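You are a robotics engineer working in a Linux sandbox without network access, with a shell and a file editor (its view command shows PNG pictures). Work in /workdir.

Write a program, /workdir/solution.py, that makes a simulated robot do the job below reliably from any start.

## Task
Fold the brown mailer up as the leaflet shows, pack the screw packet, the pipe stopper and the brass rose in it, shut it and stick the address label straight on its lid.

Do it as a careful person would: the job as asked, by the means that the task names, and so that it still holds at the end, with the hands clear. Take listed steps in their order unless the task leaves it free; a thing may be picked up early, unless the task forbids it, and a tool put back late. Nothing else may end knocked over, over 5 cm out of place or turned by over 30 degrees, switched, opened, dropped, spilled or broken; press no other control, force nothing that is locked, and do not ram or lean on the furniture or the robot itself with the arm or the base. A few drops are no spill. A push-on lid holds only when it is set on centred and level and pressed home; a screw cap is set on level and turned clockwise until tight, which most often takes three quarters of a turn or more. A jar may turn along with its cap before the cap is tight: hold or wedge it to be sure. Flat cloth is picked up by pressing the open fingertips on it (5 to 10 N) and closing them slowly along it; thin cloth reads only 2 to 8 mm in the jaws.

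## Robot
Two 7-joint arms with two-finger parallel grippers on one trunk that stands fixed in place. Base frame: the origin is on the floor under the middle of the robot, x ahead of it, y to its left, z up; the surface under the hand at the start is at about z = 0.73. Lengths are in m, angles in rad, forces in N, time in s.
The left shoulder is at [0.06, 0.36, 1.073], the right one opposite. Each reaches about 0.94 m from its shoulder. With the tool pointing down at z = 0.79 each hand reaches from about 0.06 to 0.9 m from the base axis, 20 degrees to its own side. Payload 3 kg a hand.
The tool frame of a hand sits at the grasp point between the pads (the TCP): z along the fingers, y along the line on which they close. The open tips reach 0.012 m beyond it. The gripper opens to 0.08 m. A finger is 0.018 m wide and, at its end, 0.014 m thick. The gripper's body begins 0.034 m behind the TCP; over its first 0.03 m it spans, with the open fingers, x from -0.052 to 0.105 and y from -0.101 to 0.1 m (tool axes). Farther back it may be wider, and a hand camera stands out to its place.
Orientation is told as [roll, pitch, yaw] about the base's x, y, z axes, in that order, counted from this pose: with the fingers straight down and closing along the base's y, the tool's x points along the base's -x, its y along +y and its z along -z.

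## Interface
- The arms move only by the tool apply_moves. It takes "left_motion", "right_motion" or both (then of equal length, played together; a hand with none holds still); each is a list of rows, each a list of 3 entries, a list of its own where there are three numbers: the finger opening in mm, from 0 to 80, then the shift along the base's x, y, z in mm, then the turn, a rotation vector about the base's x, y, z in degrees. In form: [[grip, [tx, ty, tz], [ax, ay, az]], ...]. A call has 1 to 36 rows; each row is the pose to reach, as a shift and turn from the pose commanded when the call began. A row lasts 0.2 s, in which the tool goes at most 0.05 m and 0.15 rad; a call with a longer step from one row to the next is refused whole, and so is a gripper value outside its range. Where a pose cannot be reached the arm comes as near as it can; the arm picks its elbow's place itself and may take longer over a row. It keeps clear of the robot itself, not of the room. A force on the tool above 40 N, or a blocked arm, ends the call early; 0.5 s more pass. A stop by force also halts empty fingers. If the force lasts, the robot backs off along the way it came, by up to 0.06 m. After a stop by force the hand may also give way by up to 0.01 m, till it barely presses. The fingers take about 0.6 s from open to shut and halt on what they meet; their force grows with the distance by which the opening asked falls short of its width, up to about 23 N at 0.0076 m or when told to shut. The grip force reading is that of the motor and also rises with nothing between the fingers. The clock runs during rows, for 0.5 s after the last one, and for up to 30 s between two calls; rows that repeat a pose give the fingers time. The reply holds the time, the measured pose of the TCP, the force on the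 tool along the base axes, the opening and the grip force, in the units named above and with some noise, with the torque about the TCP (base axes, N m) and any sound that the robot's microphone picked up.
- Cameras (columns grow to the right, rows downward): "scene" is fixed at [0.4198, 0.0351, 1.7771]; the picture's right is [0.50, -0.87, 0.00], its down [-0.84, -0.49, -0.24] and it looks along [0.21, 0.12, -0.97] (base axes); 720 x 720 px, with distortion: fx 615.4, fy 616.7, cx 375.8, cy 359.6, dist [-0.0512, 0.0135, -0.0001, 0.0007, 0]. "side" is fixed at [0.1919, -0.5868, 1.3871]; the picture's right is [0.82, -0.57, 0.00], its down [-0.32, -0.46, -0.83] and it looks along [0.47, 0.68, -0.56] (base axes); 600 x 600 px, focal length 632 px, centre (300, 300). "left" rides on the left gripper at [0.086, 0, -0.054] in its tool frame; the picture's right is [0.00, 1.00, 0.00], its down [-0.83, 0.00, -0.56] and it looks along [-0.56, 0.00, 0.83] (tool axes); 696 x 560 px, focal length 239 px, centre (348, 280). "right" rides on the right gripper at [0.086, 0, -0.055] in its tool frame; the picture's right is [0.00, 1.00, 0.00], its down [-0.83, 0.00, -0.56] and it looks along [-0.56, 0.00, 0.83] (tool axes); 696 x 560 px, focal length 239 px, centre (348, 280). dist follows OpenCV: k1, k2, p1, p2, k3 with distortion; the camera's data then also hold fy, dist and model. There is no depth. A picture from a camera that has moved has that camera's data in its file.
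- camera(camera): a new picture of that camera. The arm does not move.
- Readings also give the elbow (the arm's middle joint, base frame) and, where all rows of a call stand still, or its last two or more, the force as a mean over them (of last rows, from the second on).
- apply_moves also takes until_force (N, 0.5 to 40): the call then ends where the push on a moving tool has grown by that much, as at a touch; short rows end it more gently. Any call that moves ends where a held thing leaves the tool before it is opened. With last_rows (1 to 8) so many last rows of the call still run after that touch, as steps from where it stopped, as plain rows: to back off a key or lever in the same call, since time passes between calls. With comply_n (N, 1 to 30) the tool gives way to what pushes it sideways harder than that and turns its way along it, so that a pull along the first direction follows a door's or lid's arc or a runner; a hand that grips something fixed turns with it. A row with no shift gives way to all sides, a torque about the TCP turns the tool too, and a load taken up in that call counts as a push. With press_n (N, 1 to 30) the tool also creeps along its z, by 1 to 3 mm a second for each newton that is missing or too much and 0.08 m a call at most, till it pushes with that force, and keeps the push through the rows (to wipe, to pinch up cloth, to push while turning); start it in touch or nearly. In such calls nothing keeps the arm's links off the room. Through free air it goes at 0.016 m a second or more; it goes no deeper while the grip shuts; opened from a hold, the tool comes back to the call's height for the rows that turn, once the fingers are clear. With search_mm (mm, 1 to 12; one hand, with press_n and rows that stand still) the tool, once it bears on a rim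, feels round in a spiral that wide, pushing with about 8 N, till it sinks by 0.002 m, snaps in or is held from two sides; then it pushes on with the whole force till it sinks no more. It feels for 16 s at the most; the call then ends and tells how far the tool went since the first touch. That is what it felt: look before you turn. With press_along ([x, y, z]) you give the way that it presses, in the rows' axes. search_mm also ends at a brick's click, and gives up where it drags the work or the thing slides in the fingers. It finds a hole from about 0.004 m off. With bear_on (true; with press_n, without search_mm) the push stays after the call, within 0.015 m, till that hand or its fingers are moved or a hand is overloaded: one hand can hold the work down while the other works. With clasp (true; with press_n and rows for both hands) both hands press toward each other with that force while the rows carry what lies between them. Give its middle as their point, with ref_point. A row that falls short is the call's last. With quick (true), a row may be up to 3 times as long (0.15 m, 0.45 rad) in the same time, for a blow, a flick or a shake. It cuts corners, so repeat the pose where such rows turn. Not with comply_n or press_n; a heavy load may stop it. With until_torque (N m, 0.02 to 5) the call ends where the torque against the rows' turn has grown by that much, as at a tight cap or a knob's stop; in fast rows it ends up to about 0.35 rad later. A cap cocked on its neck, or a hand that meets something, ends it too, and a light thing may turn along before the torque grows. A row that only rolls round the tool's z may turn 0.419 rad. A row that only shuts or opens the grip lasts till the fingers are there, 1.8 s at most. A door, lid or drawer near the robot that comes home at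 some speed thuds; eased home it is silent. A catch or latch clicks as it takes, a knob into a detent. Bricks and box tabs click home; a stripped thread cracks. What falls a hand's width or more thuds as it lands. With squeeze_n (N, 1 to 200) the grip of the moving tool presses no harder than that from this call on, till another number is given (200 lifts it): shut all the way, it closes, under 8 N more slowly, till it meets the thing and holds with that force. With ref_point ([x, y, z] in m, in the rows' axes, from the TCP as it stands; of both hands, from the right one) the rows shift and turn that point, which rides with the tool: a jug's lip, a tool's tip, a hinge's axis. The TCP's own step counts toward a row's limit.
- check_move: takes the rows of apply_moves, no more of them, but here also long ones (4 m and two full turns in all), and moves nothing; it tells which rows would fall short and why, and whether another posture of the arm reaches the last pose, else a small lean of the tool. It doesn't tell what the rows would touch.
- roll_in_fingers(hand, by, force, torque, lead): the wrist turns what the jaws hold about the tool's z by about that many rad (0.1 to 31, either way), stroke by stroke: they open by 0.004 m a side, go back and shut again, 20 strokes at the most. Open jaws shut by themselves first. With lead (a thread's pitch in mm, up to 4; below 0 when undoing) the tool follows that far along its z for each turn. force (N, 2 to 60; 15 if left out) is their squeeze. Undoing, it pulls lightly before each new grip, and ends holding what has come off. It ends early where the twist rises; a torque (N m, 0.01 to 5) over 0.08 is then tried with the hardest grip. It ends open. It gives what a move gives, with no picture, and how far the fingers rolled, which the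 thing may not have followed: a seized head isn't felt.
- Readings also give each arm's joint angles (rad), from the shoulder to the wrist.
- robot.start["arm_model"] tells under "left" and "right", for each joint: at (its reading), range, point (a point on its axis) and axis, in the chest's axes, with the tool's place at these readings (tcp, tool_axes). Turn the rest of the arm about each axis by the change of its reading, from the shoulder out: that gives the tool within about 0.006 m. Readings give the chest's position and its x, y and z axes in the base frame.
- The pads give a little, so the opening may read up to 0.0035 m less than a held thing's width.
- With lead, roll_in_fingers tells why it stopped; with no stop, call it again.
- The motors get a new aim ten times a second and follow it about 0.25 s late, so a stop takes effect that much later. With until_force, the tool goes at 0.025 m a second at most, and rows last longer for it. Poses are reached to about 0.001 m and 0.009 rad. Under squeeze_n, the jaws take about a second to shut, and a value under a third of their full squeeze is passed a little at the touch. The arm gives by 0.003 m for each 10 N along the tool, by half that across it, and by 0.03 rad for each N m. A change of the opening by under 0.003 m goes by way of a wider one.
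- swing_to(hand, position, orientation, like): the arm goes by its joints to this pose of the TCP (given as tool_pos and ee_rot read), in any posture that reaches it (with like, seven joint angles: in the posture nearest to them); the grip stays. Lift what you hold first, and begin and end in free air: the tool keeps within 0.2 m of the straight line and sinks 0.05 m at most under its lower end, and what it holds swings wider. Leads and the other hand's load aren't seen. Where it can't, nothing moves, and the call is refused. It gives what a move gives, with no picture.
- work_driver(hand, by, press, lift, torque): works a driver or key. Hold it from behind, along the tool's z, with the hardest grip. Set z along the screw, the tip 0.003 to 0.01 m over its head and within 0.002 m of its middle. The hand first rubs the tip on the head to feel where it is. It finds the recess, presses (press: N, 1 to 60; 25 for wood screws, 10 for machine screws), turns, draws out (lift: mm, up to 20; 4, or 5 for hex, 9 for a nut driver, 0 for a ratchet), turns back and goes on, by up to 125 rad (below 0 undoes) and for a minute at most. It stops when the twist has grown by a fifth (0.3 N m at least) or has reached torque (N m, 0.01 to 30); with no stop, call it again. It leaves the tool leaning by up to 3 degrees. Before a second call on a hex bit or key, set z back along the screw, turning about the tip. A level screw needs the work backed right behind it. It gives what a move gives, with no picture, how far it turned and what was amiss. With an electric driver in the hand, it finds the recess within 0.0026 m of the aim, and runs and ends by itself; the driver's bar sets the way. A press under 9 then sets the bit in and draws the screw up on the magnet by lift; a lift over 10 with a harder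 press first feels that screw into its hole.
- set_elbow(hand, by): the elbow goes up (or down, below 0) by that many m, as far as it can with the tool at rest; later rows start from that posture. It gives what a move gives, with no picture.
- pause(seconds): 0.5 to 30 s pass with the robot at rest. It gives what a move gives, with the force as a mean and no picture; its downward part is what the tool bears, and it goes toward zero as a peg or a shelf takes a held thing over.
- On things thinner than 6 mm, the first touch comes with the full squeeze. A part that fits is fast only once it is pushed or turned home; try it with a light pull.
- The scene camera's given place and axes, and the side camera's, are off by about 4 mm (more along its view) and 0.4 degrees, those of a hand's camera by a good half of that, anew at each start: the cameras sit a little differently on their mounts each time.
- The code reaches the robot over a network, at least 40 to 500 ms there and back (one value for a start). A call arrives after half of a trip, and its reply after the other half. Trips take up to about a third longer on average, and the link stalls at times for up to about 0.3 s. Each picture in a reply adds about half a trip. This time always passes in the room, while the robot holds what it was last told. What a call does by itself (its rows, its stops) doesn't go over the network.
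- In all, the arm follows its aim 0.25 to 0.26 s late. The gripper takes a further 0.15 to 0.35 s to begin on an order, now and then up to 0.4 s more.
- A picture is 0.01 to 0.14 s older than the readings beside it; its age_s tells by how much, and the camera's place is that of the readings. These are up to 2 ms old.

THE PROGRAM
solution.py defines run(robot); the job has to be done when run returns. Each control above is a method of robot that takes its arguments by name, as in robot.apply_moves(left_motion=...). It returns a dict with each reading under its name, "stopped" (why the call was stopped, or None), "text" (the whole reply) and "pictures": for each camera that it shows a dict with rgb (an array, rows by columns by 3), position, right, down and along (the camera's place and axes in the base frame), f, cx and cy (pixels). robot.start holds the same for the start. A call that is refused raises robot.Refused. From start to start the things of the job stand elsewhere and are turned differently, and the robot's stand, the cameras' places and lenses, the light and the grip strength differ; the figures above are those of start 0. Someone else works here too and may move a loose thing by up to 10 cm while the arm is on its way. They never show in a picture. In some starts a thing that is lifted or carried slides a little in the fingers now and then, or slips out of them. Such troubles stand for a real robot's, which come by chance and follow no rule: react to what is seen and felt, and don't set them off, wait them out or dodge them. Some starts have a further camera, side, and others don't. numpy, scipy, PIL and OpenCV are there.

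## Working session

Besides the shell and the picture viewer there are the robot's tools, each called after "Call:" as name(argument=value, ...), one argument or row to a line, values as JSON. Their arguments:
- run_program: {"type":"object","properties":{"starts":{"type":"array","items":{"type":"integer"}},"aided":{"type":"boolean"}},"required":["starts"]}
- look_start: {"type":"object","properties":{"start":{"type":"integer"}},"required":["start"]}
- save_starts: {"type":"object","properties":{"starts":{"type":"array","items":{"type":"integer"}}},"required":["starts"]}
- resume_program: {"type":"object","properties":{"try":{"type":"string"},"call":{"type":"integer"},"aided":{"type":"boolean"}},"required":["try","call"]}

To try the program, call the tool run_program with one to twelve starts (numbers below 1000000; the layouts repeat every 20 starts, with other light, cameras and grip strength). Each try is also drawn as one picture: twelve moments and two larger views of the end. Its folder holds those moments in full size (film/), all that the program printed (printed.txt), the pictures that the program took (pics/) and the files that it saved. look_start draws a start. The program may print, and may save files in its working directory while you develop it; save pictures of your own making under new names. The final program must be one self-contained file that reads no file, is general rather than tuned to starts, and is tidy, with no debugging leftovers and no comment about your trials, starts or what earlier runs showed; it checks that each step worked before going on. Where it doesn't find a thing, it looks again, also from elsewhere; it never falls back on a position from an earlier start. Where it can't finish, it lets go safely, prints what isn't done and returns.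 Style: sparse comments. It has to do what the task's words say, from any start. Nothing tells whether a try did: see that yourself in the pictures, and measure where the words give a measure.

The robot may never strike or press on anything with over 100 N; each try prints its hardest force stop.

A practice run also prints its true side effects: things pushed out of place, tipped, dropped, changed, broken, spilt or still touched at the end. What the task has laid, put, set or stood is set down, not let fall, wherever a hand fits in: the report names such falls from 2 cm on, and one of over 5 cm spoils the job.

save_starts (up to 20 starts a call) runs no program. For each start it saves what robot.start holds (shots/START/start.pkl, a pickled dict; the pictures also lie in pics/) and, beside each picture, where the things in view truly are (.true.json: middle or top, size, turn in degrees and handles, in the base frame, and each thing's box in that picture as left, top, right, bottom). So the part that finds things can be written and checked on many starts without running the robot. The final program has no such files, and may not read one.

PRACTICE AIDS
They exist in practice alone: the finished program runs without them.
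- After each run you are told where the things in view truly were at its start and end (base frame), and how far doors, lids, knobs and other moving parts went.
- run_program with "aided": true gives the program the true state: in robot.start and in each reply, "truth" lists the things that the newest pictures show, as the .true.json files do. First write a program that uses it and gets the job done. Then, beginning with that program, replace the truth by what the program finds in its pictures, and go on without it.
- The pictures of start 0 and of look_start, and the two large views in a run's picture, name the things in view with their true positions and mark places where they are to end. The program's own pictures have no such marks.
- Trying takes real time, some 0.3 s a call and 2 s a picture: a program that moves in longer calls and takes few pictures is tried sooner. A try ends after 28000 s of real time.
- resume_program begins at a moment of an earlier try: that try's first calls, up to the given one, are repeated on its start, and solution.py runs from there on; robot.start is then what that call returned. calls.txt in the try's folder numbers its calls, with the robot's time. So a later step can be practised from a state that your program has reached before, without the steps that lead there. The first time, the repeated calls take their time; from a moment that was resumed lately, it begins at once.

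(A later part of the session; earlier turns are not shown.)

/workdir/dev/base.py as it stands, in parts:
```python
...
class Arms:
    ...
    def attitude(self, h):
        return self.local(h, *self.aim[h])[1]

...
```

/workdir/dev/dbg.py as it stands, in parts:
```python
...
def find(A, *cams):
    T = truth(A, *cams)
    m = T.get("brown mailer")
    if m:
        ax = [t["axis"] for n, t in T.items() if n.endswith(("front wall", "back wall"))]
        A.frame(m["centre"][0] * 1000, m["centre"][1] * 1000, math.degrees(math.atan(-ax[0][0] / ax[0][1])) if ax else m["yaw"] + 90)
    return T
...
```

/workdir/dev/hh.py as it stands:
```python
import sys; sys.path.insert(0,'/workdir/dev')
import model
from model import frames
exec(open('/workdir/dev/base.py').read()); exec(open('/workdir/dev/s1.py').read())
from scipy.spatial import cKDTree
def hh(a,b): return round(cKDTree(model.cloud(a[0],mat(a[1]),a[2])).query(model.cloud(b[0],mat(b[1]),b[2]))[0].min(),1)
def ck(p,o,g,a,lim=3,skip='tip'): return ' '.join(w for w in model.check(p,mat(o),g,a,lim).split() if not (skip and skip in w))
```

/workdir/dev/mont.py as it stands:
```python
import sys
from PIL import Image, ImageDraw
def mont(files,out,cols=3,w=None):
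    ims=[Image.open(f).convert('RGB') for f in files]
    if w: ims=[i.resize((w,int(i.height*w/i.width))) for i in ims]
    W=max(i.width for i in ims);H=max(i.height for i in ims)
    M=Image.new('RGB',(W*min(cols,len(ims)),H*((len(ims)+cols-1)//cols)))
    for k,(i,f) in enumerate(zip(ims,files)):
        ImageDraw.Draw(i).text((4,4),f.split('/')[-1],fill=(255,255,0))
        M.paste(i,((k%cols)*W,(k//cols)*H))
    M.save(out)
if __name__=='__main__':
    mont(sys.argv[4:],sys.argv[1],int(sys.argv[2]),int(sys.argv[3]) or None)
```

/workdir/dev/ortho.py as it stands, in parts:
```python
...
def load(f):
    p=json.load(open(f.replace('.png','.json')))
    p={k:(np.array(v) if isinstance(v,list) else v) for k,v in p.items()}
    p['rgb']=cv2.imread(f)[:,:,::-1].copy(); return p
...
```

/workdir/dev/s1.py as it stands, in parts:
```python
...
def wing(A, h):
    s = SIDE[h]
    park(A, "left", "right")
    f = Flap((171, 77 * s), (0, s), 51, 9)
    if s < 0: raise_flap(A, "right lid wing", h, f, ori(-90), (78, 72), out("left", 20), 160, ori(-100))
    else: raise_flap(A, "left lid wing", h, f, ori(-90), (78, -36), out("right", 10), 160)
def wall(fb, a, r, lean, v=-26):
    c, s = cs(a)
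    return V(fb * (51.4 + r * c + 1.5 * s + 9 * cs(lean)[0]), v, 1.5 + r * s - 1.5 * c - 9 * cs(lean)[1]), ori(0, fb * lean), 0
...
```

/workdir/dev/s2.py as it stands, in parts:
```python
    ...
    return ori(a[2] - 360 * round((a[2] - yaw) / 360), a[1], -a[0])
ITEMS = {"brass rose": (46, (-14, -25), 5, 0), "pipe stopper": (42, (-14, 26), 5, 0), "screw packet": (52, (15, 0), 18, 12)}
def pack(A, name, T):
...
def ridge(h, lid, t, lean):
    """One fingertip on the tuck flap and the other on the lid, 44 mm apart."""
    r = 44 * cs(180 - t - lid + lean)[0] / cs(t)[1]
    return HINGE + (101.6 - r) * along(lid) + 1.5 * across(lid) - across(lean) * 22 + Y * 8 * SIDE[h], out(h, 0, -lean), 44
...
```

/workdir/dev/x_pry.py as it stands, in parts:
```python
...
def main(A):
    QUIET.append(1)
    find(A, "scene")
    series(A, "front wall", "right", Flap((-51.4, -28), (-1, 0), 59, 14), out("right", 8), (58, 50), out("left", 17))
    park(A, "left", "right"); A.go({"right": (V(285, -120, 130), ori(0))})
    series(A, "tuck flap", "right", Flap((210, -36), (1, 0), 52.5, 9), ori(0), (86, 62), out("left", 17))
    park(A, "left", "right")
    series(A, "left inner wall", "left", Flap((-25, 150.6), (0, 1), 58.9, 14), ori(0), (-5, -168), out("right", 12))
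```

```bash
cd /workdir; python3 - <<'E'
import json,glob,numpy as np,math,pickle
for s in range(20,40):
    T={}
    for f in glob.glob(f'shots/{s}/pics/*.true.json'):
        for t in json.load(open(f))['things']: T[t['name']]=t
    m=T['brown mailer']; c=np.array(m['centre'])*1000; a=math.radians(m['yaw']+90); F=np.array([[math.cos(a),-math.sin(a)],[math.sin(a),math.cos(a)]])
    o=f"{s:2d} {c.round().astype(int).tolist()} {m['yaw']+90:.0f}"
    for n in ('screw packet','pipe stopper'):
        if n in T: o+=f" {n.split()[1][:3]} {(F.T@(np.array(T[n]['centre'][:2])*1000-c[:2])).round().astype(int).tolist()}"
    st=pickle.load(open(f'shots/{s}/start.pkl','rb'))
    o+=f" L{np.round(np.array(st['left_tool_pos'])*1000).astype(int).tolist()} cam{np.round(np.array(st['pictures']['scene']['position'])*1000).astype(int).tolist()} {st['pictures']['scene']['f']} {st['chest position']}"
    print(o.replace(', ',','))
E
python3 dev/mont.py dev/m0.png 5 400 $(for s in 20 21 22 23 24 25 26 27 28 29; do echo shots/$s/pics/000_left.png shots/$s/pics/000_right.png; done)
```

```text
20 [585,-14,743] 0 pac [78,384] sto [70,303] L[586,294,1014] cam[341,-133,1740] 649.3 [0.0001,0.0,1.0731]
21 [388,-40,743] 0 pac [192,322] sto [214,188] L[586,327,1012] cam[216,4,1805] 626.6 [-0.0001,-0.0001,1.073]
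22 [538,-140,743] 0 pac [75,355] sto [241,272] L[564,243,1028] cam[662,-306,2180] 851.9 [-0.0002,-0.0001,1.0729]
23 [435,-120,743] 0 pac [38,351] sto [247,157] L[658,151,1084] cam[192,30,1738] 595.2 [0.0001,-0.0,1.0728]
24 [538,-40,743] 0 pac [186,319] sto [203,237] L[589,354,1084] cam[326,-99,1756] 574.2 [0.0,-0.0,1.0728]
25 [491,-40,743] 0 pac [168,169] sto [-41,304] L[518,264,1077] cam[224,-236,2073] 938.9 [0.0001,0.0001,1.073]
26 [488,60,743] 0 pac [112,187] sto [54,349] L[470,310,1050] cam[301,-17,1744] 711.3 [0.0001,-0.0001,1.0729]
27 [488,-40,743] 0 pac [217,350] sto [13,344] L[603,314,1009] cam[234,53,1752] 556.2 [0.0,0.0002,1.0731]
28 [438,-40,743] 0 pac [85,264] sto [-23,340] L[499,319,1005] cam[150,0,1720] 604.6 [0.0001,0.0,1.0731]
29 [538,-40,743] 0 pac [181,316] sto [60,365] L[563,390,1023] cam[404,-167,1788] 616.9 [-0.0002,0.0001,1.073]
30 [488,10,743] 0 pac [265,305] sto [-67,313] L[595,333,1057] cam[265,-60,1764] 635.7 [-0.0,0.0001,1.0732]
31 [443,-21,743] 8 pac [276,173] sto [131,300] L[527,224,990] cam[671,-179,2118] 777.4 [0.0,-0.0,1.073]
32 [486,-77,743] 0 pac [104,212] sto [29,306] L[571,249,1064] cam[439,-132,1762] 687.6 [-0.0001,0.0002,1.073]
33 [488,31,743] 0 pac [123,189] sto [164,278] L[530,305,1075] cam[400,36,1788] 676.3 [0.0,0.0,1.0729]
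34 [588,-40,743] 0 pac [146,302] sto [242,148] L[566,288,1040] cam[526,138,1741] 661.2 [0.0002,0.0003,1.0729]
35 [388,10,743] 0 pac [271,299] sto [240,182] L[417,317,1039] cam[84,27,2090] 938.9 [-0.0,-0.0001,1.073]
36 [538,-140,743] 0 pac [-36,243] sto [135,196] L[538,121,1074] cam[120,-234,2069] 929.2 [0.0,0.0,1.0733]
37 [488,-140,743] 0 pac [-60,318] sto [200,227] L[652,124,1029] cam[237,92,1740] 593.3 [-0.0,0.0,1.0732]
38 [488,-40,743] 0 pac [116,294] sto [245,332] L[630,292,1038] cam[222,74,1761] 648.2 [-0.0002,-0.0001,1.073]
39 [588,-90,743] 0 pac [125,208] sto [-45,250] L[652,205,1028] cam[330,-128,1745] 561.2 [0.0002,-0.0,1.0727]
```

View /workdir/dev/m0.png

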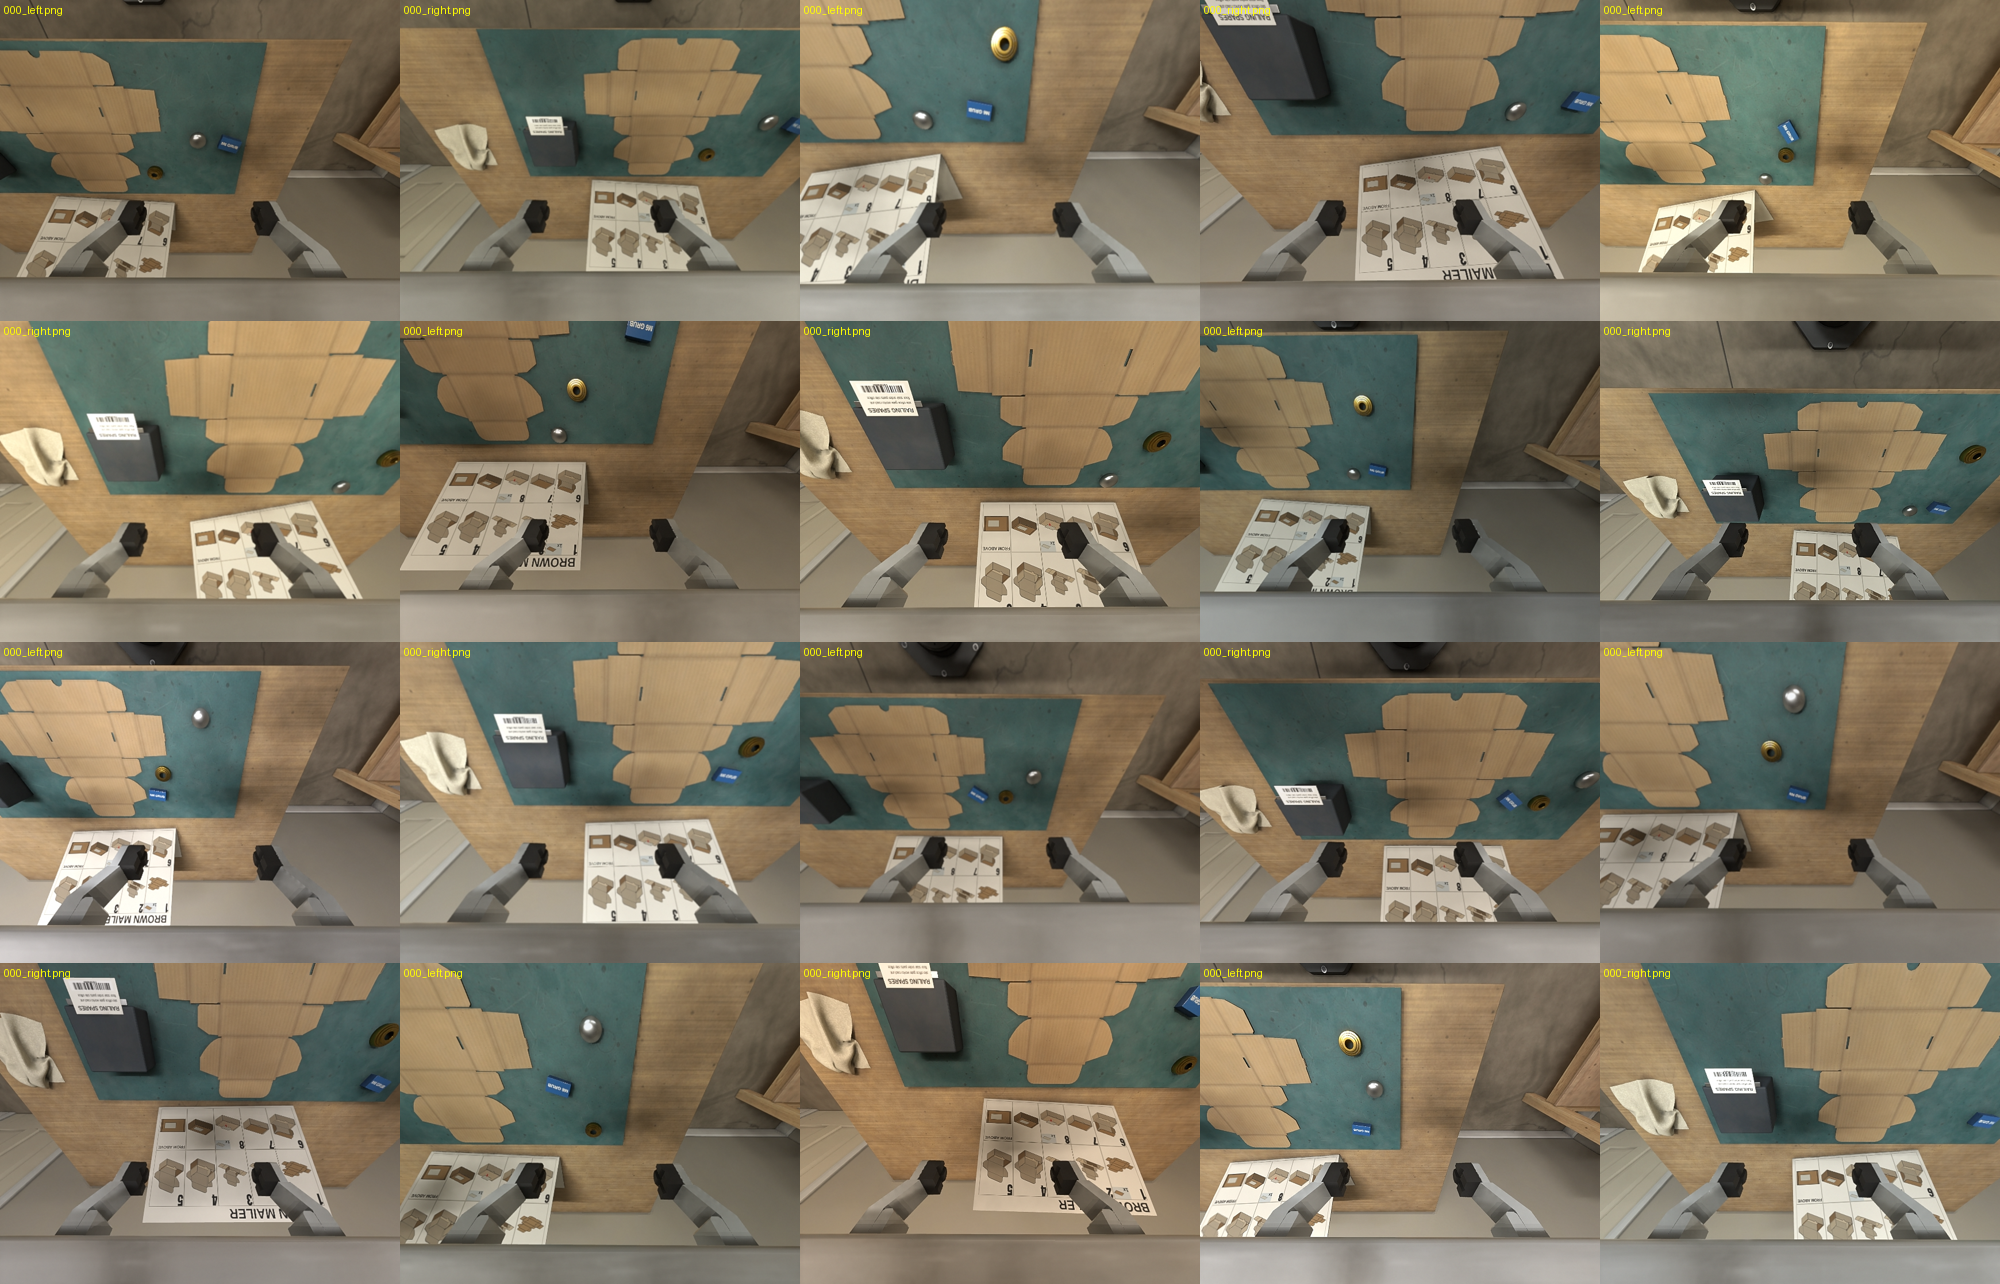

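```bash
cd /workdir; mkdir -p dev/old; cp dev/base.py dev/s1.py dev/s2.py dev/dbg.py dev/old/; sed -i "s#/workdir/dev/base.py#/workdir/dev/old/base.py#; s#/workdir/dev/s1.py#/workdir/dev/old/s1.py#" dev/hh.py
cat > dev/arms.py <<'E'
"""Folds the mailer, packs it, shuts it and labels it.

Places are in mm in the mailer's frame: u toward the lid, v to the left, z up from the board.
"""
import math
import re

import cv2
import numpy as np
from scipy.optimize import least_squares
from scipy.spatial.transform import Rotation as Rot

X, Y, Z = np.eye(3)
DOWN = np.diag([-1.0, 1.0, -1.0])
BOARD_TOP = 742.0
TIP = 12.0
ELBOW_OUT = [-1.2, 1.05, 1.4, 2.4, -1.3, 1.15, -0.4]
HANDS = ("left", "right")
SIDE = {"left": 1, "right": -1}
OTHER = {"left": "right", "right": "left"}


class Trouble(Exception):
    """An attempt went wrong."""


def V(*a):
    return np.array(a, float)


def cs(deg):
    return math.cos(math.radians(deg)), math.sin(math.radians(deg))


def rot(axis, deg):
    return cv2.Rodrigues(axis * math.radians(deg))[0]


# ---------------------------------------------------------------- arms

def ori(yaw=0, du=0, dv=0):
    """A hand's attitude: its yaw, and the wrist's lean toward +u and +v."""
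    return V(yaw, du, dv)


def out(h, lean=0, du=0):
    """Jaws closing along u, camera on the outside."""
    return ori(-90 * SIDE[h], du, lean * SIDE[h])


def tilted(yaw, lean):
    """Turned by yaw, with the wrist leaning toward the camera's side."""
    a = Rot.from_matrix(rot(Z, yaw) @ rot(Y, -lean)).as_euler("XYZ", degrees=True)
    return ori(a[2] - 360 * round((a[2] - yaw) / 360), a[1], -a[0])


def mat(o):
    return Rot.from_euler("XYZ", [-o[2], o[1], o[0]], degrees=True).as_matrix() @ DOWN


class Arms:
    """Moves the fingertips in the mailer's frame."""

    def __init__(self, robot):
        self.robot, self.last = robot, robot.start
        self.O, self.F = Z * BOARD_TOP, np.eye(3)
        self.aim, self.grip, self.clicks = {}, {}, 0
        for h in HANDS:
            self.aim[h] = self.measured(h)
            self.grip[h] = min(80.0, self.width(h))

    def frame(self, x, y, yaw):
        self.O, self.F = V(x, y, BOARD_TOP), rot(Z, yaw)

    def measured(self, h):
        R = Rot.from_euler("xyz", self.last[h + "_ee_rot"]).as_matrix() @ DOWN
        return 1000 * np.array(self.last[h + "_tool_pos"]), R

    def local(self, h, p, R):
        a = Rot.from_matrix(self.F.T @ R @ DOWN).as_euler("XYZ", degrees=True)
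        yaw = a[2] - 360 * round((a[2] + 70 * SIDE[h]) / 360)
        return self.F.T @ (p + R[:, 2] * TIP - self.O), ori(yaw, a[1], -a[0])

    def at(self, h):
        return self.local(h, *self.measured(h))[0]

    def cmd(self, h):
        return self.local(h, *self.aim[h])[0]

    def axis(self, h):
        return self.F.T @ self.aim[h][1][:, 2]

    def force(self, h):
        return self.F.T @ np.array(self.last[h + "_contact_force"])

    def width(self, h):
        return 1000 * self.last[h + "_gripper_width"]

    def call(self, control, **args):
        try:
            reply = getattr(self.robot, control)(**args)
        except self.robot.Refused as refusal:
            raise Trouble(str(refusal))
        self.clicks += "click" in reply["text"]
        return reply

    def sync(self, h):
        """Takes the aim from the readings, allowing for the arm's give."""
        p, R = self.measured(h)
        f, z = np.array(self.last[h + "_contact_force"]), R[:, 2]
        if Rot.from_matrix(R @ self.aim[h][1].T).magnitude() < 0.04:
            R = self.aim[h][1]
        self.aim[h] = p - 0.15 * (f + z * (f @ z)), R

    def elbow_out(self, h):
        """Swings the elbow to the side, which keeps the wrist away from its singular pose."""
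        p, R = self.aim[h]
        self.last = self.call("swing_to", hand=h, position=(p / 1000).tolist(), like=ELBOW_OUT,
                              orientation=Rot.from_matrix(R @ DOWN).as_euler("xyz").tolist())

    def rows(self, ways, step, turn):
        """Cuts waypoints (place[, attitude[, opening]]; None keeps a value) into rows."""
        now = {h: (*self.local(h, *self.aim[h]), self.grip[h]) for h in ways}
        rows = {h: [] for h in ways}
        for k in range(max(map(len, ways.values()))):
            to, n = {}, 1
            for h, way in ways.items():
                w = way[k] if k < len(way) else ()
                w = (w if isinstance(w, tuple) else (w,)) + (None,) * 3
                to[h] = [a if b is None else b for a, b in zip(now[h], w)]
                far, angle = (np.linalg.norm(to[h][i] - now[h][i]) for i in (0, 1))
                n = max(n, math.ceil(max(far / step, angle / turn) - 1e-6))
            for h in ways:
                for t in np.arange(1, n + 1) / n:
                    p, o = (a + (b - a) * t for a, b in zip(now[h][:2], to[h]))
                    R = self.F @ mat(o)
                    rows[h].append((self.O + self.F @ p - R[:, 2] * TIP, R, to[h][2]))
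            now = to
        return rows

    def go(self, ways, step=40, turn=7.5, hold=0, carry=False, **how):
        """Plays waypoints for one hand or both, and raises Trouble where they are cut short."""
        rows = self.rows({h: w if isinstance(w, list) else [w] for h, w in ways.items()}, step, turn)
        rows = {h: r + [r[-1]] * hold for h, r in rows.items()}
        if "press_along" in how:
            how["press_along"] = (self.F @ how["press_along"]).tolist()
        for _ in range(20):
            motion, idle = {}, {h: self.cmd(h) for h in HANDS if h not in rows}
            for h, r in rows.items():
                p0, R0 = self.aim[h]
                motion[h + "_motion"] = [
                    [float(g), (p - p0).tolist(), Rot.from_matrix(R @ R0.T).as_rotvec(degrees=True).tolist()]
                    for p, R, g in r[:36]]
            self.last = self.call("apply_moves", **motion, **how)
            stop = self.last["stopped"] or ""
            row = re.search(r"in row (\d+)", stop)
            done = min(max(int(row[1]), 1) if row else 36, len(r))
            for h, r in rows.items():
                self.aim[h], self.grip[h] = r[done - 1][:2], r[done - 1][2]
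            for h in HANDS if stop else rows if "press_n" in how else ():
                self.sync(h)
            if "held thing" in stop and not carry:
                # Card that snaps between the jaws reads as a lost hold, and the other hand stops pushing.
                if idle:
                    self.go(idle, step=2.5)
                done -= 1
            elif stop or any(np.linalg.norm(self.measured(h)[0] - self.aim[h][0]) > 22 for h in rows):
                raise Trouble(stop or "a pose was out of reach")
            if done == len(r):
                return
            rows = {h: r[done:] for h, r in rows.items()}
        raise Trouble("a move kept being cut short")


def ease(p, o=None, g=None, heights=(22, 12, 6, 3, 1, 0)):
    return [(p + Z * z, o, g) for z in heights]


def bear_down(A, h, push):
    A.go({h: A.cmd(h) + (A.force(h) - push) * V(0.25, 0.25, 0.36)}, step=2, hold=1)


def hold_down(A, h, spot, o, g=76, push=27):
    """Pins flat card to the board with the open fingertips."""
    A.go({h: ease(V(*spot, 2), o, g, (31, 18, 11, 8, 6.5, 5, 3.5, 2, 1, 0))}, hold=1)
    bear_down(A, h, Z * push)


def lift_off(A, h):
    return [A.at(h) + Z * 3, A.at(h) + Z * 25]


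def park(A):
    """Takes both hands to where their cameras see the mailer from its sides."""
    A.go({h: [V(*A.cmd(h)[:2], max(130, A.cmd(h)[2])), (V(20, 200 * SIDE[h], 150), out(h), 80)] for h in HANDS}, hold=1)
    for h in HANDS:
        if A.last[h + "_elbow"][2] > 1.31:
            A.elbow_out(h)


def back_out(A):
    """Lets go and draws both hands clear of the mailer, wherever they are."""
    for h in HANDS:
        try:
            A.sync(h)
            p = A.at(h) - A.axis(h) * 2
            g = min(80, A.width(h) + 14)
            A.go({h: [(p, None, g)] * 3 + [p - A.axis(h) * 45]}, step=15, squeeze_n=200)
            p = A.cmd(h)
            A.go({h: [V(p[0], p[1], 230 if p[0] > -30 and abs(p[1]) < 190 else 140)]}, step=25)
            A.go({h: (V(20, 200 * SIDE[h], A.cmd(h)[2]), out(h))}, step=25)
        except Trouble:
            pass
E
cat > dev/steps.py <<'E'


# ---------------------------------------------------------------- folding

class Flap:
    """A panel that a closed, upright finger turns from outside its free edge."""

    def __init__(self, hinge, outward, length, half):
        self.H, self.n, self.L, self.half = V(*hinge, 0), V(*outward, 0), length, half
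        self.edge = self.H + self.n * (length + half)

    def tip(self, angle, lap=12):
        c, s = cs(angle)
        if angle <= 90:
            return self.H + self.n * (self.L * c + 1.5 * s + self.half) + Z * (1.5 + self.L * s - lap)
        r = self.L - 12
        return self.H + self.n * (r * c + 1.5 * s + self.half) + Z * (1.5 + r * s - 1.5 * c)


def seat(A, h):
    """Brings the fingertips to about 1 mm over the board, without touching it."""
    for _ in range(6):
        z = A.at(h)[2]
        if z < 1.55:
            return
        A.go({h: A.cmd(h) - Z * min(0.7, (z - 1.15) * 0.6)}, step=0.35, hold=1)


def pry(A, h, f):
    """Lifts a flat panel by friction on its edge, so that it springs back with a gap under it."""
    A.go({h: ease(f.edge + f.n * 2.5 + Z * 1.8, g=0)}, hold=1)
    seat(A, h)
    A.go({h: [A.cmd(h)] * 5}, press_n=3, press_along=-f.n)
    seat(A, h)
    p = A.cmd(h)
    arc = [p + f.L * (f.n * (c - 1) + Z * s) for c, s in map(cs, (6, 16, 28, 40))]
    A.go({h: [p] * 7 + arc}, press_n=10, press_along=-f.n)


def stand_up(A, h, f, angle, lap=10):
    """Turns a panel from this angle to about 60 degrees."""
    p = f.edge + f.n * 4
    if angle < 8:
        pry(A, h, f)
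    A.go({h: [p + Z * 35] + ease(p + Z * 2.4, g=0, heights=(18, 8, 4, 1.5, 0))}, step=20, hold=1)
    first = math.degrees(math.asin((lap + 2) / f.L))
    A.go({h: [p + Z * 2.4 - f.n * 4] * 5 + [f.tip(a, lap) for a in np.arange(first, 58, 3)]}, press_n=5, press_along=-f.n)


def raise_flap(A, M, name, f, o, spot, to):
    h, k = "right", "left"
    A.go({h: (f.edge + f.n * 3 + Z * 90, o, 0), k: (V(*spot, 90), out(k, 17), 76)})
    hold_down(A, k, spot, out(k, 17))
    M.look(h)
    if np.linalg.norm(A.at(k)[:2] - spot) > 8:
        raise Trouble("the mailer has moved")
    stand_up(A, h, f, M.angle[name])
    A.go({h: [f.tip(a) for a in range(65, to + 1, 5)]}, step=6, hold=1)
    A.go({h: [f.tip(a) for a in range(to - 10, 40, -15)] + [f.tip(30) + f.n * 6 + Z * 60]}, step=15)
    A.go({k: lift_off(A, k)})


def crease_front(A, M):
    raise_flap(A, M, "front wall", Flap((-51.4, -28), (-1, 0), 59, 14), out("right"), (58, 50), 80)


def crease_tuck(A, M):
    """Stands the tuck flap up as a handle for the back wall."""
    A.go({"right": (V(285, -120, 130), ori(0))})
    raise_flap(A, M, "tuck flap", Flap((210, -42), (1, 0), 52.5, 9), ori(0), (86, 62), 115)


def on_wall(end, angle, r, lean):
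    """A finger on the outside of the front (-1) or back (1) wall, r from its crease."""
    c, s = cs(angle)
    u, z = 51.4 + r * c + 1.5 * s + 9 * cs(lean)[0], 1.5 + r * s - 1.5 * c - 9 * cs(lean)[1]
    return V(end * u, -26, z), ori(0, end * lean), 0


def lift_back(A, h):
    """Pulls lid and back wall up by the tuck flap, taut, so that only the back crease bends."""
    def pose(a):
        c, s = cs(a)
        p = V(51.4 + (158.6 + min(1, a / 20)) * c, -26, 1.5 + 159.6 * s) + V(-cs(a / 8)[1], 0, cs(a / 8)[0]) * 14
        return p, out(h, 8, -a / 8)

    A.go({h: [(V(213, -26, 90), out(h, 8), 78)] + ease(V(213, -26, 15.5)) + [(*pose(0), 40), (None, None, 0)]}, hold=4)
    A.go({h: [pose(a) for a in (*range(4, 101, 4), 100, 100, *range(92, 55, -9))] + [(None, None, 80)]}, hold=3)
    A.go({h: A.cmd(h) + Z * 40})


def raise_walls(A, M):
    """Bends front and back wall so far over that they spring back to upright."""
    h, k = "right", "left"
    if M.angle["back wall"] < 25 and M.angle["tuck flap"] < 50:
        crease_tuck(A, M)
        park(A)
        M.look(*HANDS, turned=["tuck flap"])
    A.go({k: (V(3, 172, 90), out(k, 15), 70)})
    hold_down(A, k, (3, 172), out(k, 15), 70, 25)
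    if M.angle["back wall"] < 25:
        lift_back(A, h)
    else:
        A.go({h: V(205, -200, 185)})
    if M.angle["back wall"] < 74:
        f = Flap((51.4, -26), (1, 0), 158.6, 9)
        A.go({h: [(V(205, -26, 185), ori(0), 0), V(205, -26, 95)]})
        A.go({h: [f.tip(a, 16) for a in range(42, 91, 4)]
              + [on_wall(1, 90 + 35 * t, 142 - 22 * t, 30 * t) for t in np.linspace(0, 1, 8)]}, step=15, hold=1)
        A.go({h: on_wall(1, 130, 44, 30)}, step=8, hold=1)
        A.go({h: [on_wall(1, a, 44, 30) for a in (140, 147, 152)]}, step=2, hold=2)
        back = (135, 48, 30), (125, 120, 30), (100, 140, 10), (70, 150, 0)
        A.go({h: [on_wall(1, *w) for w in back] + [V(130, -26, 200)]}, step=15)
    if M.angle["front wall"] < 74:
        f = Flap((-51.4, -26), (-1, 0), 59, 9)
        A.go({h: [V(*A.cmd(h)[:2], 200), (V(-120, -26, 200), ori(0), 0), V(-120, -26, 25)]})
        A.go({h: [f.tip(a) for a in range(30, 91, 5)] + [on_wall(-1, a, 46, (a - 90) / 5) for a in range(100, 141, 10)]},
             step=10, hold=1)
        A.go({h: [on_wall(-1, a, 46, 10) for a in (147, 153)]}, step=2, hold=2)
        A.go({h: [f.tip(a) for a in (140, 120, 100, 80)] + [(V(-90, -26, 130), ori(0))]}, step=15)
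    A.go({k: lift_off(A, k), h: [A.cmd(h), V(A.cmd(h)[0], -190, A.cmd(h)[2])]})


# For the front (-1) and back (1) ear: its angle, and the hand's yaw, two leans and height at that angle.
EAR_WAY = {-1: ((0, 45, 75, 110), (-45, -45, -30, 0), (-7, -6, -5, -7), (6, 14, 8, 0), (10, 12, 26, 26)),
           1: ((0, 40, 80, 120), (-90, -70, -35, 0), (0, -6, -9, -13), (26, 26, 18, 3), (13, 14, 25, 28))}


def on_ear(s, end, angle, gap=0):
    """A finger low on the ear's outside; at the back it is one of the open jaws, to stay under the wing."""
    c, n = cs(angle)
    along, inward = V(-end * n, s * c, 0), V(-end * c, -s * n, 0)
    yaw, du, dv, z = (np.interp(angle, EAR_WAY[end][0], k) for k in EAR_WAY[end][1:])
    o = ori(yaw * s, du, dv * s)
    x, y = mat(o).T[:2]
    g, half, r = 0, 14, 37
    if end > 0:
        g, half, r = 80 if angle < 8 else 66 if angle < 22 else 52, 7, np.interp(angle, (0, 60), (46, 37))
    corner = 9 * x * math.tanh(5 * x @ inward) + half * y * math.tanh(5 * y @ inward)
    off = 1.5 + gap + 9 * abs(x @ inward) + half * abs(y @ inward)
    p = V(end * 53, 85 * s, z) + (r - corner @ along) * along - off * inward
    return p - y * s * (g / 2 + 7) * (end > 0), o, g


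def fold_ear(A, h, end):
    s = SIDE[h]
    p, o, g = on_ear(s, end, 0, 8)
    if end > 0:
        A.go({h: [(V(10, 180 * s, 110), o, g), p + V(-16, 45 * s, 60), p + V(-16, 17 * s, 2), p + V(0, 13 * s, 0), p]})
    else:
        A.go({h: [(p + V(25, 35 * s, 65), o * V(1, 0, 1), g), p + V(-3, 28 * s, 15), (p, o)]})
    A.go({h: [on_ear(s, end, a) for a in range(0, 101, 5)]}, step=10, hold=1)
    A.go({h: [on_ear(s, end, a) for a in range(105, 161, 5)]}, step=10, hold=1)
    A.go({h: [on_ear(s, end, a) for a in range(145, 89, -15)] + [V(-5, 95 * s, 85), (V(0, 125 * s, 90), ori(-30 * s))]}, step=20)


def square_walls(A, h):
    """Pushes back and front wall upright again."""
    s = SIDE[h]
    A.go({h: [(V(10, 170 * s, 150), out(h, 22), 78), V(75, 160 * s, 125), V(75, 112 * s, 115), V(6, 112 * s, 115)]},
         step=15, hold=1)
    A.go({h: [V(30, 112 * s, 115), V(30, 160 * s, 130), (V(-30, 140 * s, 100), out(h, 10), 0), V(-100, 70 * s, 80),
              V(-100, 60 * s, 42), V(-64, 60 * s, 42)]}, step=15, hold=1)
    A.go({h: [V(-90, 60 * s, 45), V(-90, 70 * s, 80), V(0, 170 * s, 110)]})


def fold_ears(A, M, h):
    k, spot = OTHER[h], (0, -162 * SIDE[h])
    A.go({k: (V(*spot, 130), out(k, 12), 70), h: (V(10, 180 * SIDE[h], 130), out(h), 0)})
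    hold_down(A, k, spot, out(k, 12), 70)
    for end, name in ((1, " back ear"), (-1, " front ear")):
        if M.angle[h + name] < EAR_IN:
            fold_ear(A, h, end)
    if h == "right":
        square_walls(A, h)
    A.go({k: lift_off(A, k)})


def crease_inner(A, M, h):
    s = SIDE[h]
    items = [p for p, _ in M.items().values()]
    u = max(range(-38, 39, 4), key=lambda u: min([60] + [np.linalg.norm(p - V(u, 228 * s, 0)) for p in items]) - abs(u + 22) / 50)
    f = Flap((u, 150.6 * s), (0, s), 58.9, 14)
    A.go({h: (f.edge + f.n * 4 + Z * 70, ori(0), 0)})
    stand_up(A, h, f, 0, lap=3)
    over = lambda a, t: f.tip(a) + X * (-10 - u) * min(1, t)
    A.go({h: [over(a, (a - 60) / 45) for a in range(65, 131, 5)]}, step=6, hold=1)
    A.go({h: [over(a, 1) for a in (110, 90, 70)] + [V(-10, 200 * s, 80), (V(-10, 170 * s, 100), None, 76)]}, step=15, hold=1)


def lift_outer(A, h):
    s = SIDE[h]
    at = lambda a: V(-8, s * (88.2 + 65.5 * cs(a)[0]), 30 + 65 * cs(a)[1])
    A.go({h: [(V(-10, 158 * s, 85), ori(0), 76), at(0) + Y * s * 5, (at(0), None, 30), (None, None, 0)]}, step=15, hold=3)
    A.go({h: [at(a) for a in (*range(5, 86, 5), 85, 85, 75, 65, 55, 45)] + [(None, None, 62)]}, hold=2)
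    A.go({h: [A.cmd(h) + Z * 45, (V(-10, 190 * s, 125), None, 76)]}, hold=1)


def roll_in(A, h):
    """The inner finger pushes the outer wall up, till the inner wall drops over the ears between the jaws."""
    s = SIDE[h]

    def jaws(v, z, g, lean=0):
        c, n = cs(lean)
        return V(-10, s * (v - g / 2 * c), z + g / 2 * n), ori(0, -3, s * lean), g

    A.go({h: [jaws(235, 95, 62, 30), jaws(235, 42, 62, 30)]})
    A.go({h: jaws(140, 42, 62, 30)}, step=8, hold=1)
    A.go({h: jaws(91, 42, 62, 30)}, step=5, hold=1)
    A.go({h: [jaws(91, *w) for w in ((38, 62, 21), (32, 56, 15), (28, 50, 10), (25, 43, 5))]}, step=4, hold=1)
    A.go({h: [jaws(91, 24, g) for g in (37, 31, 25, 19)]}, step=4, hold=2)


def lock_side(A, M, h):
    """Rolls a side over the ears and presses its tab into the slot."""
    s, k = SIDE[h], OTHER[h]
    outer, top, inner = (h + name for name in (" outer wall", " wall top", " inner wall"))
    ready = V(-10, 200 * s, 130), ori(0), 62
    if k in M.locked:
        A.go({h: ready, k: (V(-51.4, -70 * s, 95), out(k, 15, -3), 30)})
        A.go({k: [V(-51.4, -62 * s, 70), V(-51.4, -52 * s, 26), (None, None, 0)]}, step=15, hold=3)
        for _ in range(2):
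            bear_down(A, k, Z * 14)
    else:
        A.go({h: ready, k: (V(-5, -168 * s, 130), out(k, 12), 70)})
        hold_down(A, k, (-5, -168 * s), out(k, 12), 70, 25)
    if M.angle[top] + M.angle[inner] < 55:
        crease_inner(A, M, h)
        M.look(h, turned=[inner])
        if M.angle[top] + M.angle[inner] < 55:
            raise Trouble(f"the {inner} stayed down")
    if M.angle[outer] < 25:
        lift_outer(A, h)
        M.look(h, turned=[outer, inner])
        if M.angle[outer] < 25:
            raise Trouble(f"the {outer} stayed down")
    clicks = A.clicks
    if M.angle[outer] < 75:
        roll_in(A, h)
    else:
        A.go({h: [(V(-12, 85 * s, 90), ori(0, -3), 45), V(-12, 85 * s, 24)]}, step=15)
    A.go({h: (V(-12, 85 * s, 24), None, 0)}, hold=3)
    A.go({h: (V(-5, 85.5 * s, 22), ori(0))}, hold=3, squeeze_n=4)
    if k not in M.locked:
        A.go({k: lift_off(A, k) + [V(0, -180 * s, 110)]})
        square_walls(A, k)
    for _ in range(4):
        if A.force(h)[2] < 23:
            A.go({h: A.cmd(h) - Z * min(5.5, (28 - A.force(h)[2]) * 0.3)}, step=1.5, hold=2)
    A.go({h: A.at(h) + Z}, squeeze_n=200)
    A.go({h: [(None, None, 30)] * 4 + [V(-15, 85 * s, 75), V(0, 170 * s, 110)]})
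    if k in M.locked:
        A.go({k: [(A.at(k), None, 30)] * 3 + [V(-51, -70 * s, 95), V(0, -170 * s, 110)]})
    M.heard[h] += 1 + 2 * (A.clicks > clicks)


# ---------------------------------------------------------------- packing

# Width between the jaws, place in the box, and the lean and off-centre grip that get it there past the lid.
ITEMS = {"brass rose": (46, (-14, -25), 5, 0), "pipe stopper": (42, (-14, 26), 5, 0), "screw packet": (52, (15, 0), 18, 12)}


def room(M, p, yaw, others):
    """How far the hand over p keeps from the box, the leaflet and the other items."""
    R = rot(Z, yaw)
    body = [(x, y) for x in (-25, 25) for y in range(-101, 102, 25)] + [(52, 0), (-75, 0), (-113, 0)]
    body = p + np.c_[body, np.zeros(len(body))] @ R.T
    outside = lambda q, lo, hi: np.linalg.norm(np.maximum(0, np.maximum(lo - q, q - hi))[:, :2], axis=1).min()
    gaps = [outside(body, V(-62, -130, 0), V(58, 130, 0)), outside(M.on_board(body), V(240, -230, 0), V(900, 230, 0))]
    return min(gaps + [np.linalg.norm(p + R @ Y * y - q) - 42 for q in others for y in (-46, 46)])


def survey_items(A, M):
    for place in (V(40, 260, 170), V(150, 330, 200), V(-40, 200, 220)):
        A.go({"left": (place, tilted(-20, -30), 80)}, hold=1)
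        M.look("left")
        yield M.items()


def pick(A, M, name, seen):
    """Grips an item, across its short side where the other way leaves no room."""
    h = "left"
    width, _, lean, off = ITEMS[name]
    for _ in range(4):
        p, turn = seen[name]
        others = [q for other, (q, _) in seen.items() if other != name]
        yaws = range(-190, -9, 10) if turn is None else [(turn + 100) % 180 - 190]
        yaw = max(yaws, key=lambda a: min(room(M, p, a, others), 22) - abs(a + 50) / 30)
        short = turn is not None and room(M, p, yaw, others) < 12
        if short:
            yaw, width, lean, off = (turn + 10) % 180 - 190, 34, 0, 0
        o = tilted(yaw, lean)
        q = p - rot(Z, yaw) @ X * off + Z * (2.5 + 9 * cs(lean)[1])
        if np.linalg.norm((A.cmd(h) - q)[:2]) > 12:
            A.go({h: [V(*A.cmd(h)[:2], max(60, A.cmd(h)[2])), (V(q[0], max(q[1], 250), 90), o, 78), q + Z * 60]})
        A.go({h: (q + Z * 30, o, 78)}, hold=1)
        M.shoot(h)
        seen = {**seen, name: M.items().get(name)}
        if seen[name] is None:
            break
        shift = seen[name][0] - p
        if np.linalg.norm(shift) < 6:
            A.go({h: ease(q + shift)}, hold=1)
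            if A.force(h)[2] > 6:
                break
            A.go({h: (None, None, 0)})
            if abs(A.width(h) - width + 2) > 6:
                break
            return short
    A.go({h: [(None, None, 78)] * 2 + [A.at(h) + Z * 60]})
    raise Trouble(f"the {name} was not gripped")


def set_down(A, h, p, o=None):
    A.go({h: [(p + Z * 25, o)] + ease(p + Z)}, hold=1, carry=True)
    A.go({h: [(None, None, 78)] * 3 + [p + Z * 60]})


def pack(A, M, name):
    h = "left"
    seen = next((s for s in survey_items(A, M) if name in s), None)
    if seen is None:
        raise Trouble(f"the {name} is not to be seen")
    if pick(A, M, name, seen):
        p = A.cmd(h)
        A.go({h: [p + Z * 20, V(p[0], 290, 25)]}, step=25, carry=True)
        set_down(A, h, V(110, 290, p[2]), ori(-50))
        return
    width, spot, lean, _ = ITEMS[name]
    p, o = A.cmd(h), ori(0, -lean)
    q = V(*spot, 63.5 - 46 * cs(lean)[0] + 17 * cs(lean)[1])
    A.go({h: [p + Z * 28, V(p[0], 250, 32), (V(-20, 250, 35), o)]}, step=35, carry=True)
    try:
        A.go({h: [V(-25, 165, 45), V(-25, 140, 90), V(-25, spot[1], 90), q + V(-5, 0, 45), q + V(-1, 0, 10), q + Z * 3, q]},
             step=30, hold=1, carry=True)
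    except Trouble:
        if A.width(h) > width - 8:
            A.go({h: [V(-25, A.at(h)[1], 95), V(-25, 250, 95), V(-25, 250, 40)]}, step=25, carry=True)
            set_down(A, h, V(-25, 250, p[2]))
        raise
    if A.width(h) > width - 8:
        M.packed.add(name)
    A.go({h: [(None, None, min(80, A.width(h) + 9))] * 3 + [q + V(-5, 0, 45), V(-25, spot[1], 100), (V(-20, 220, 110), ori(-30))]})


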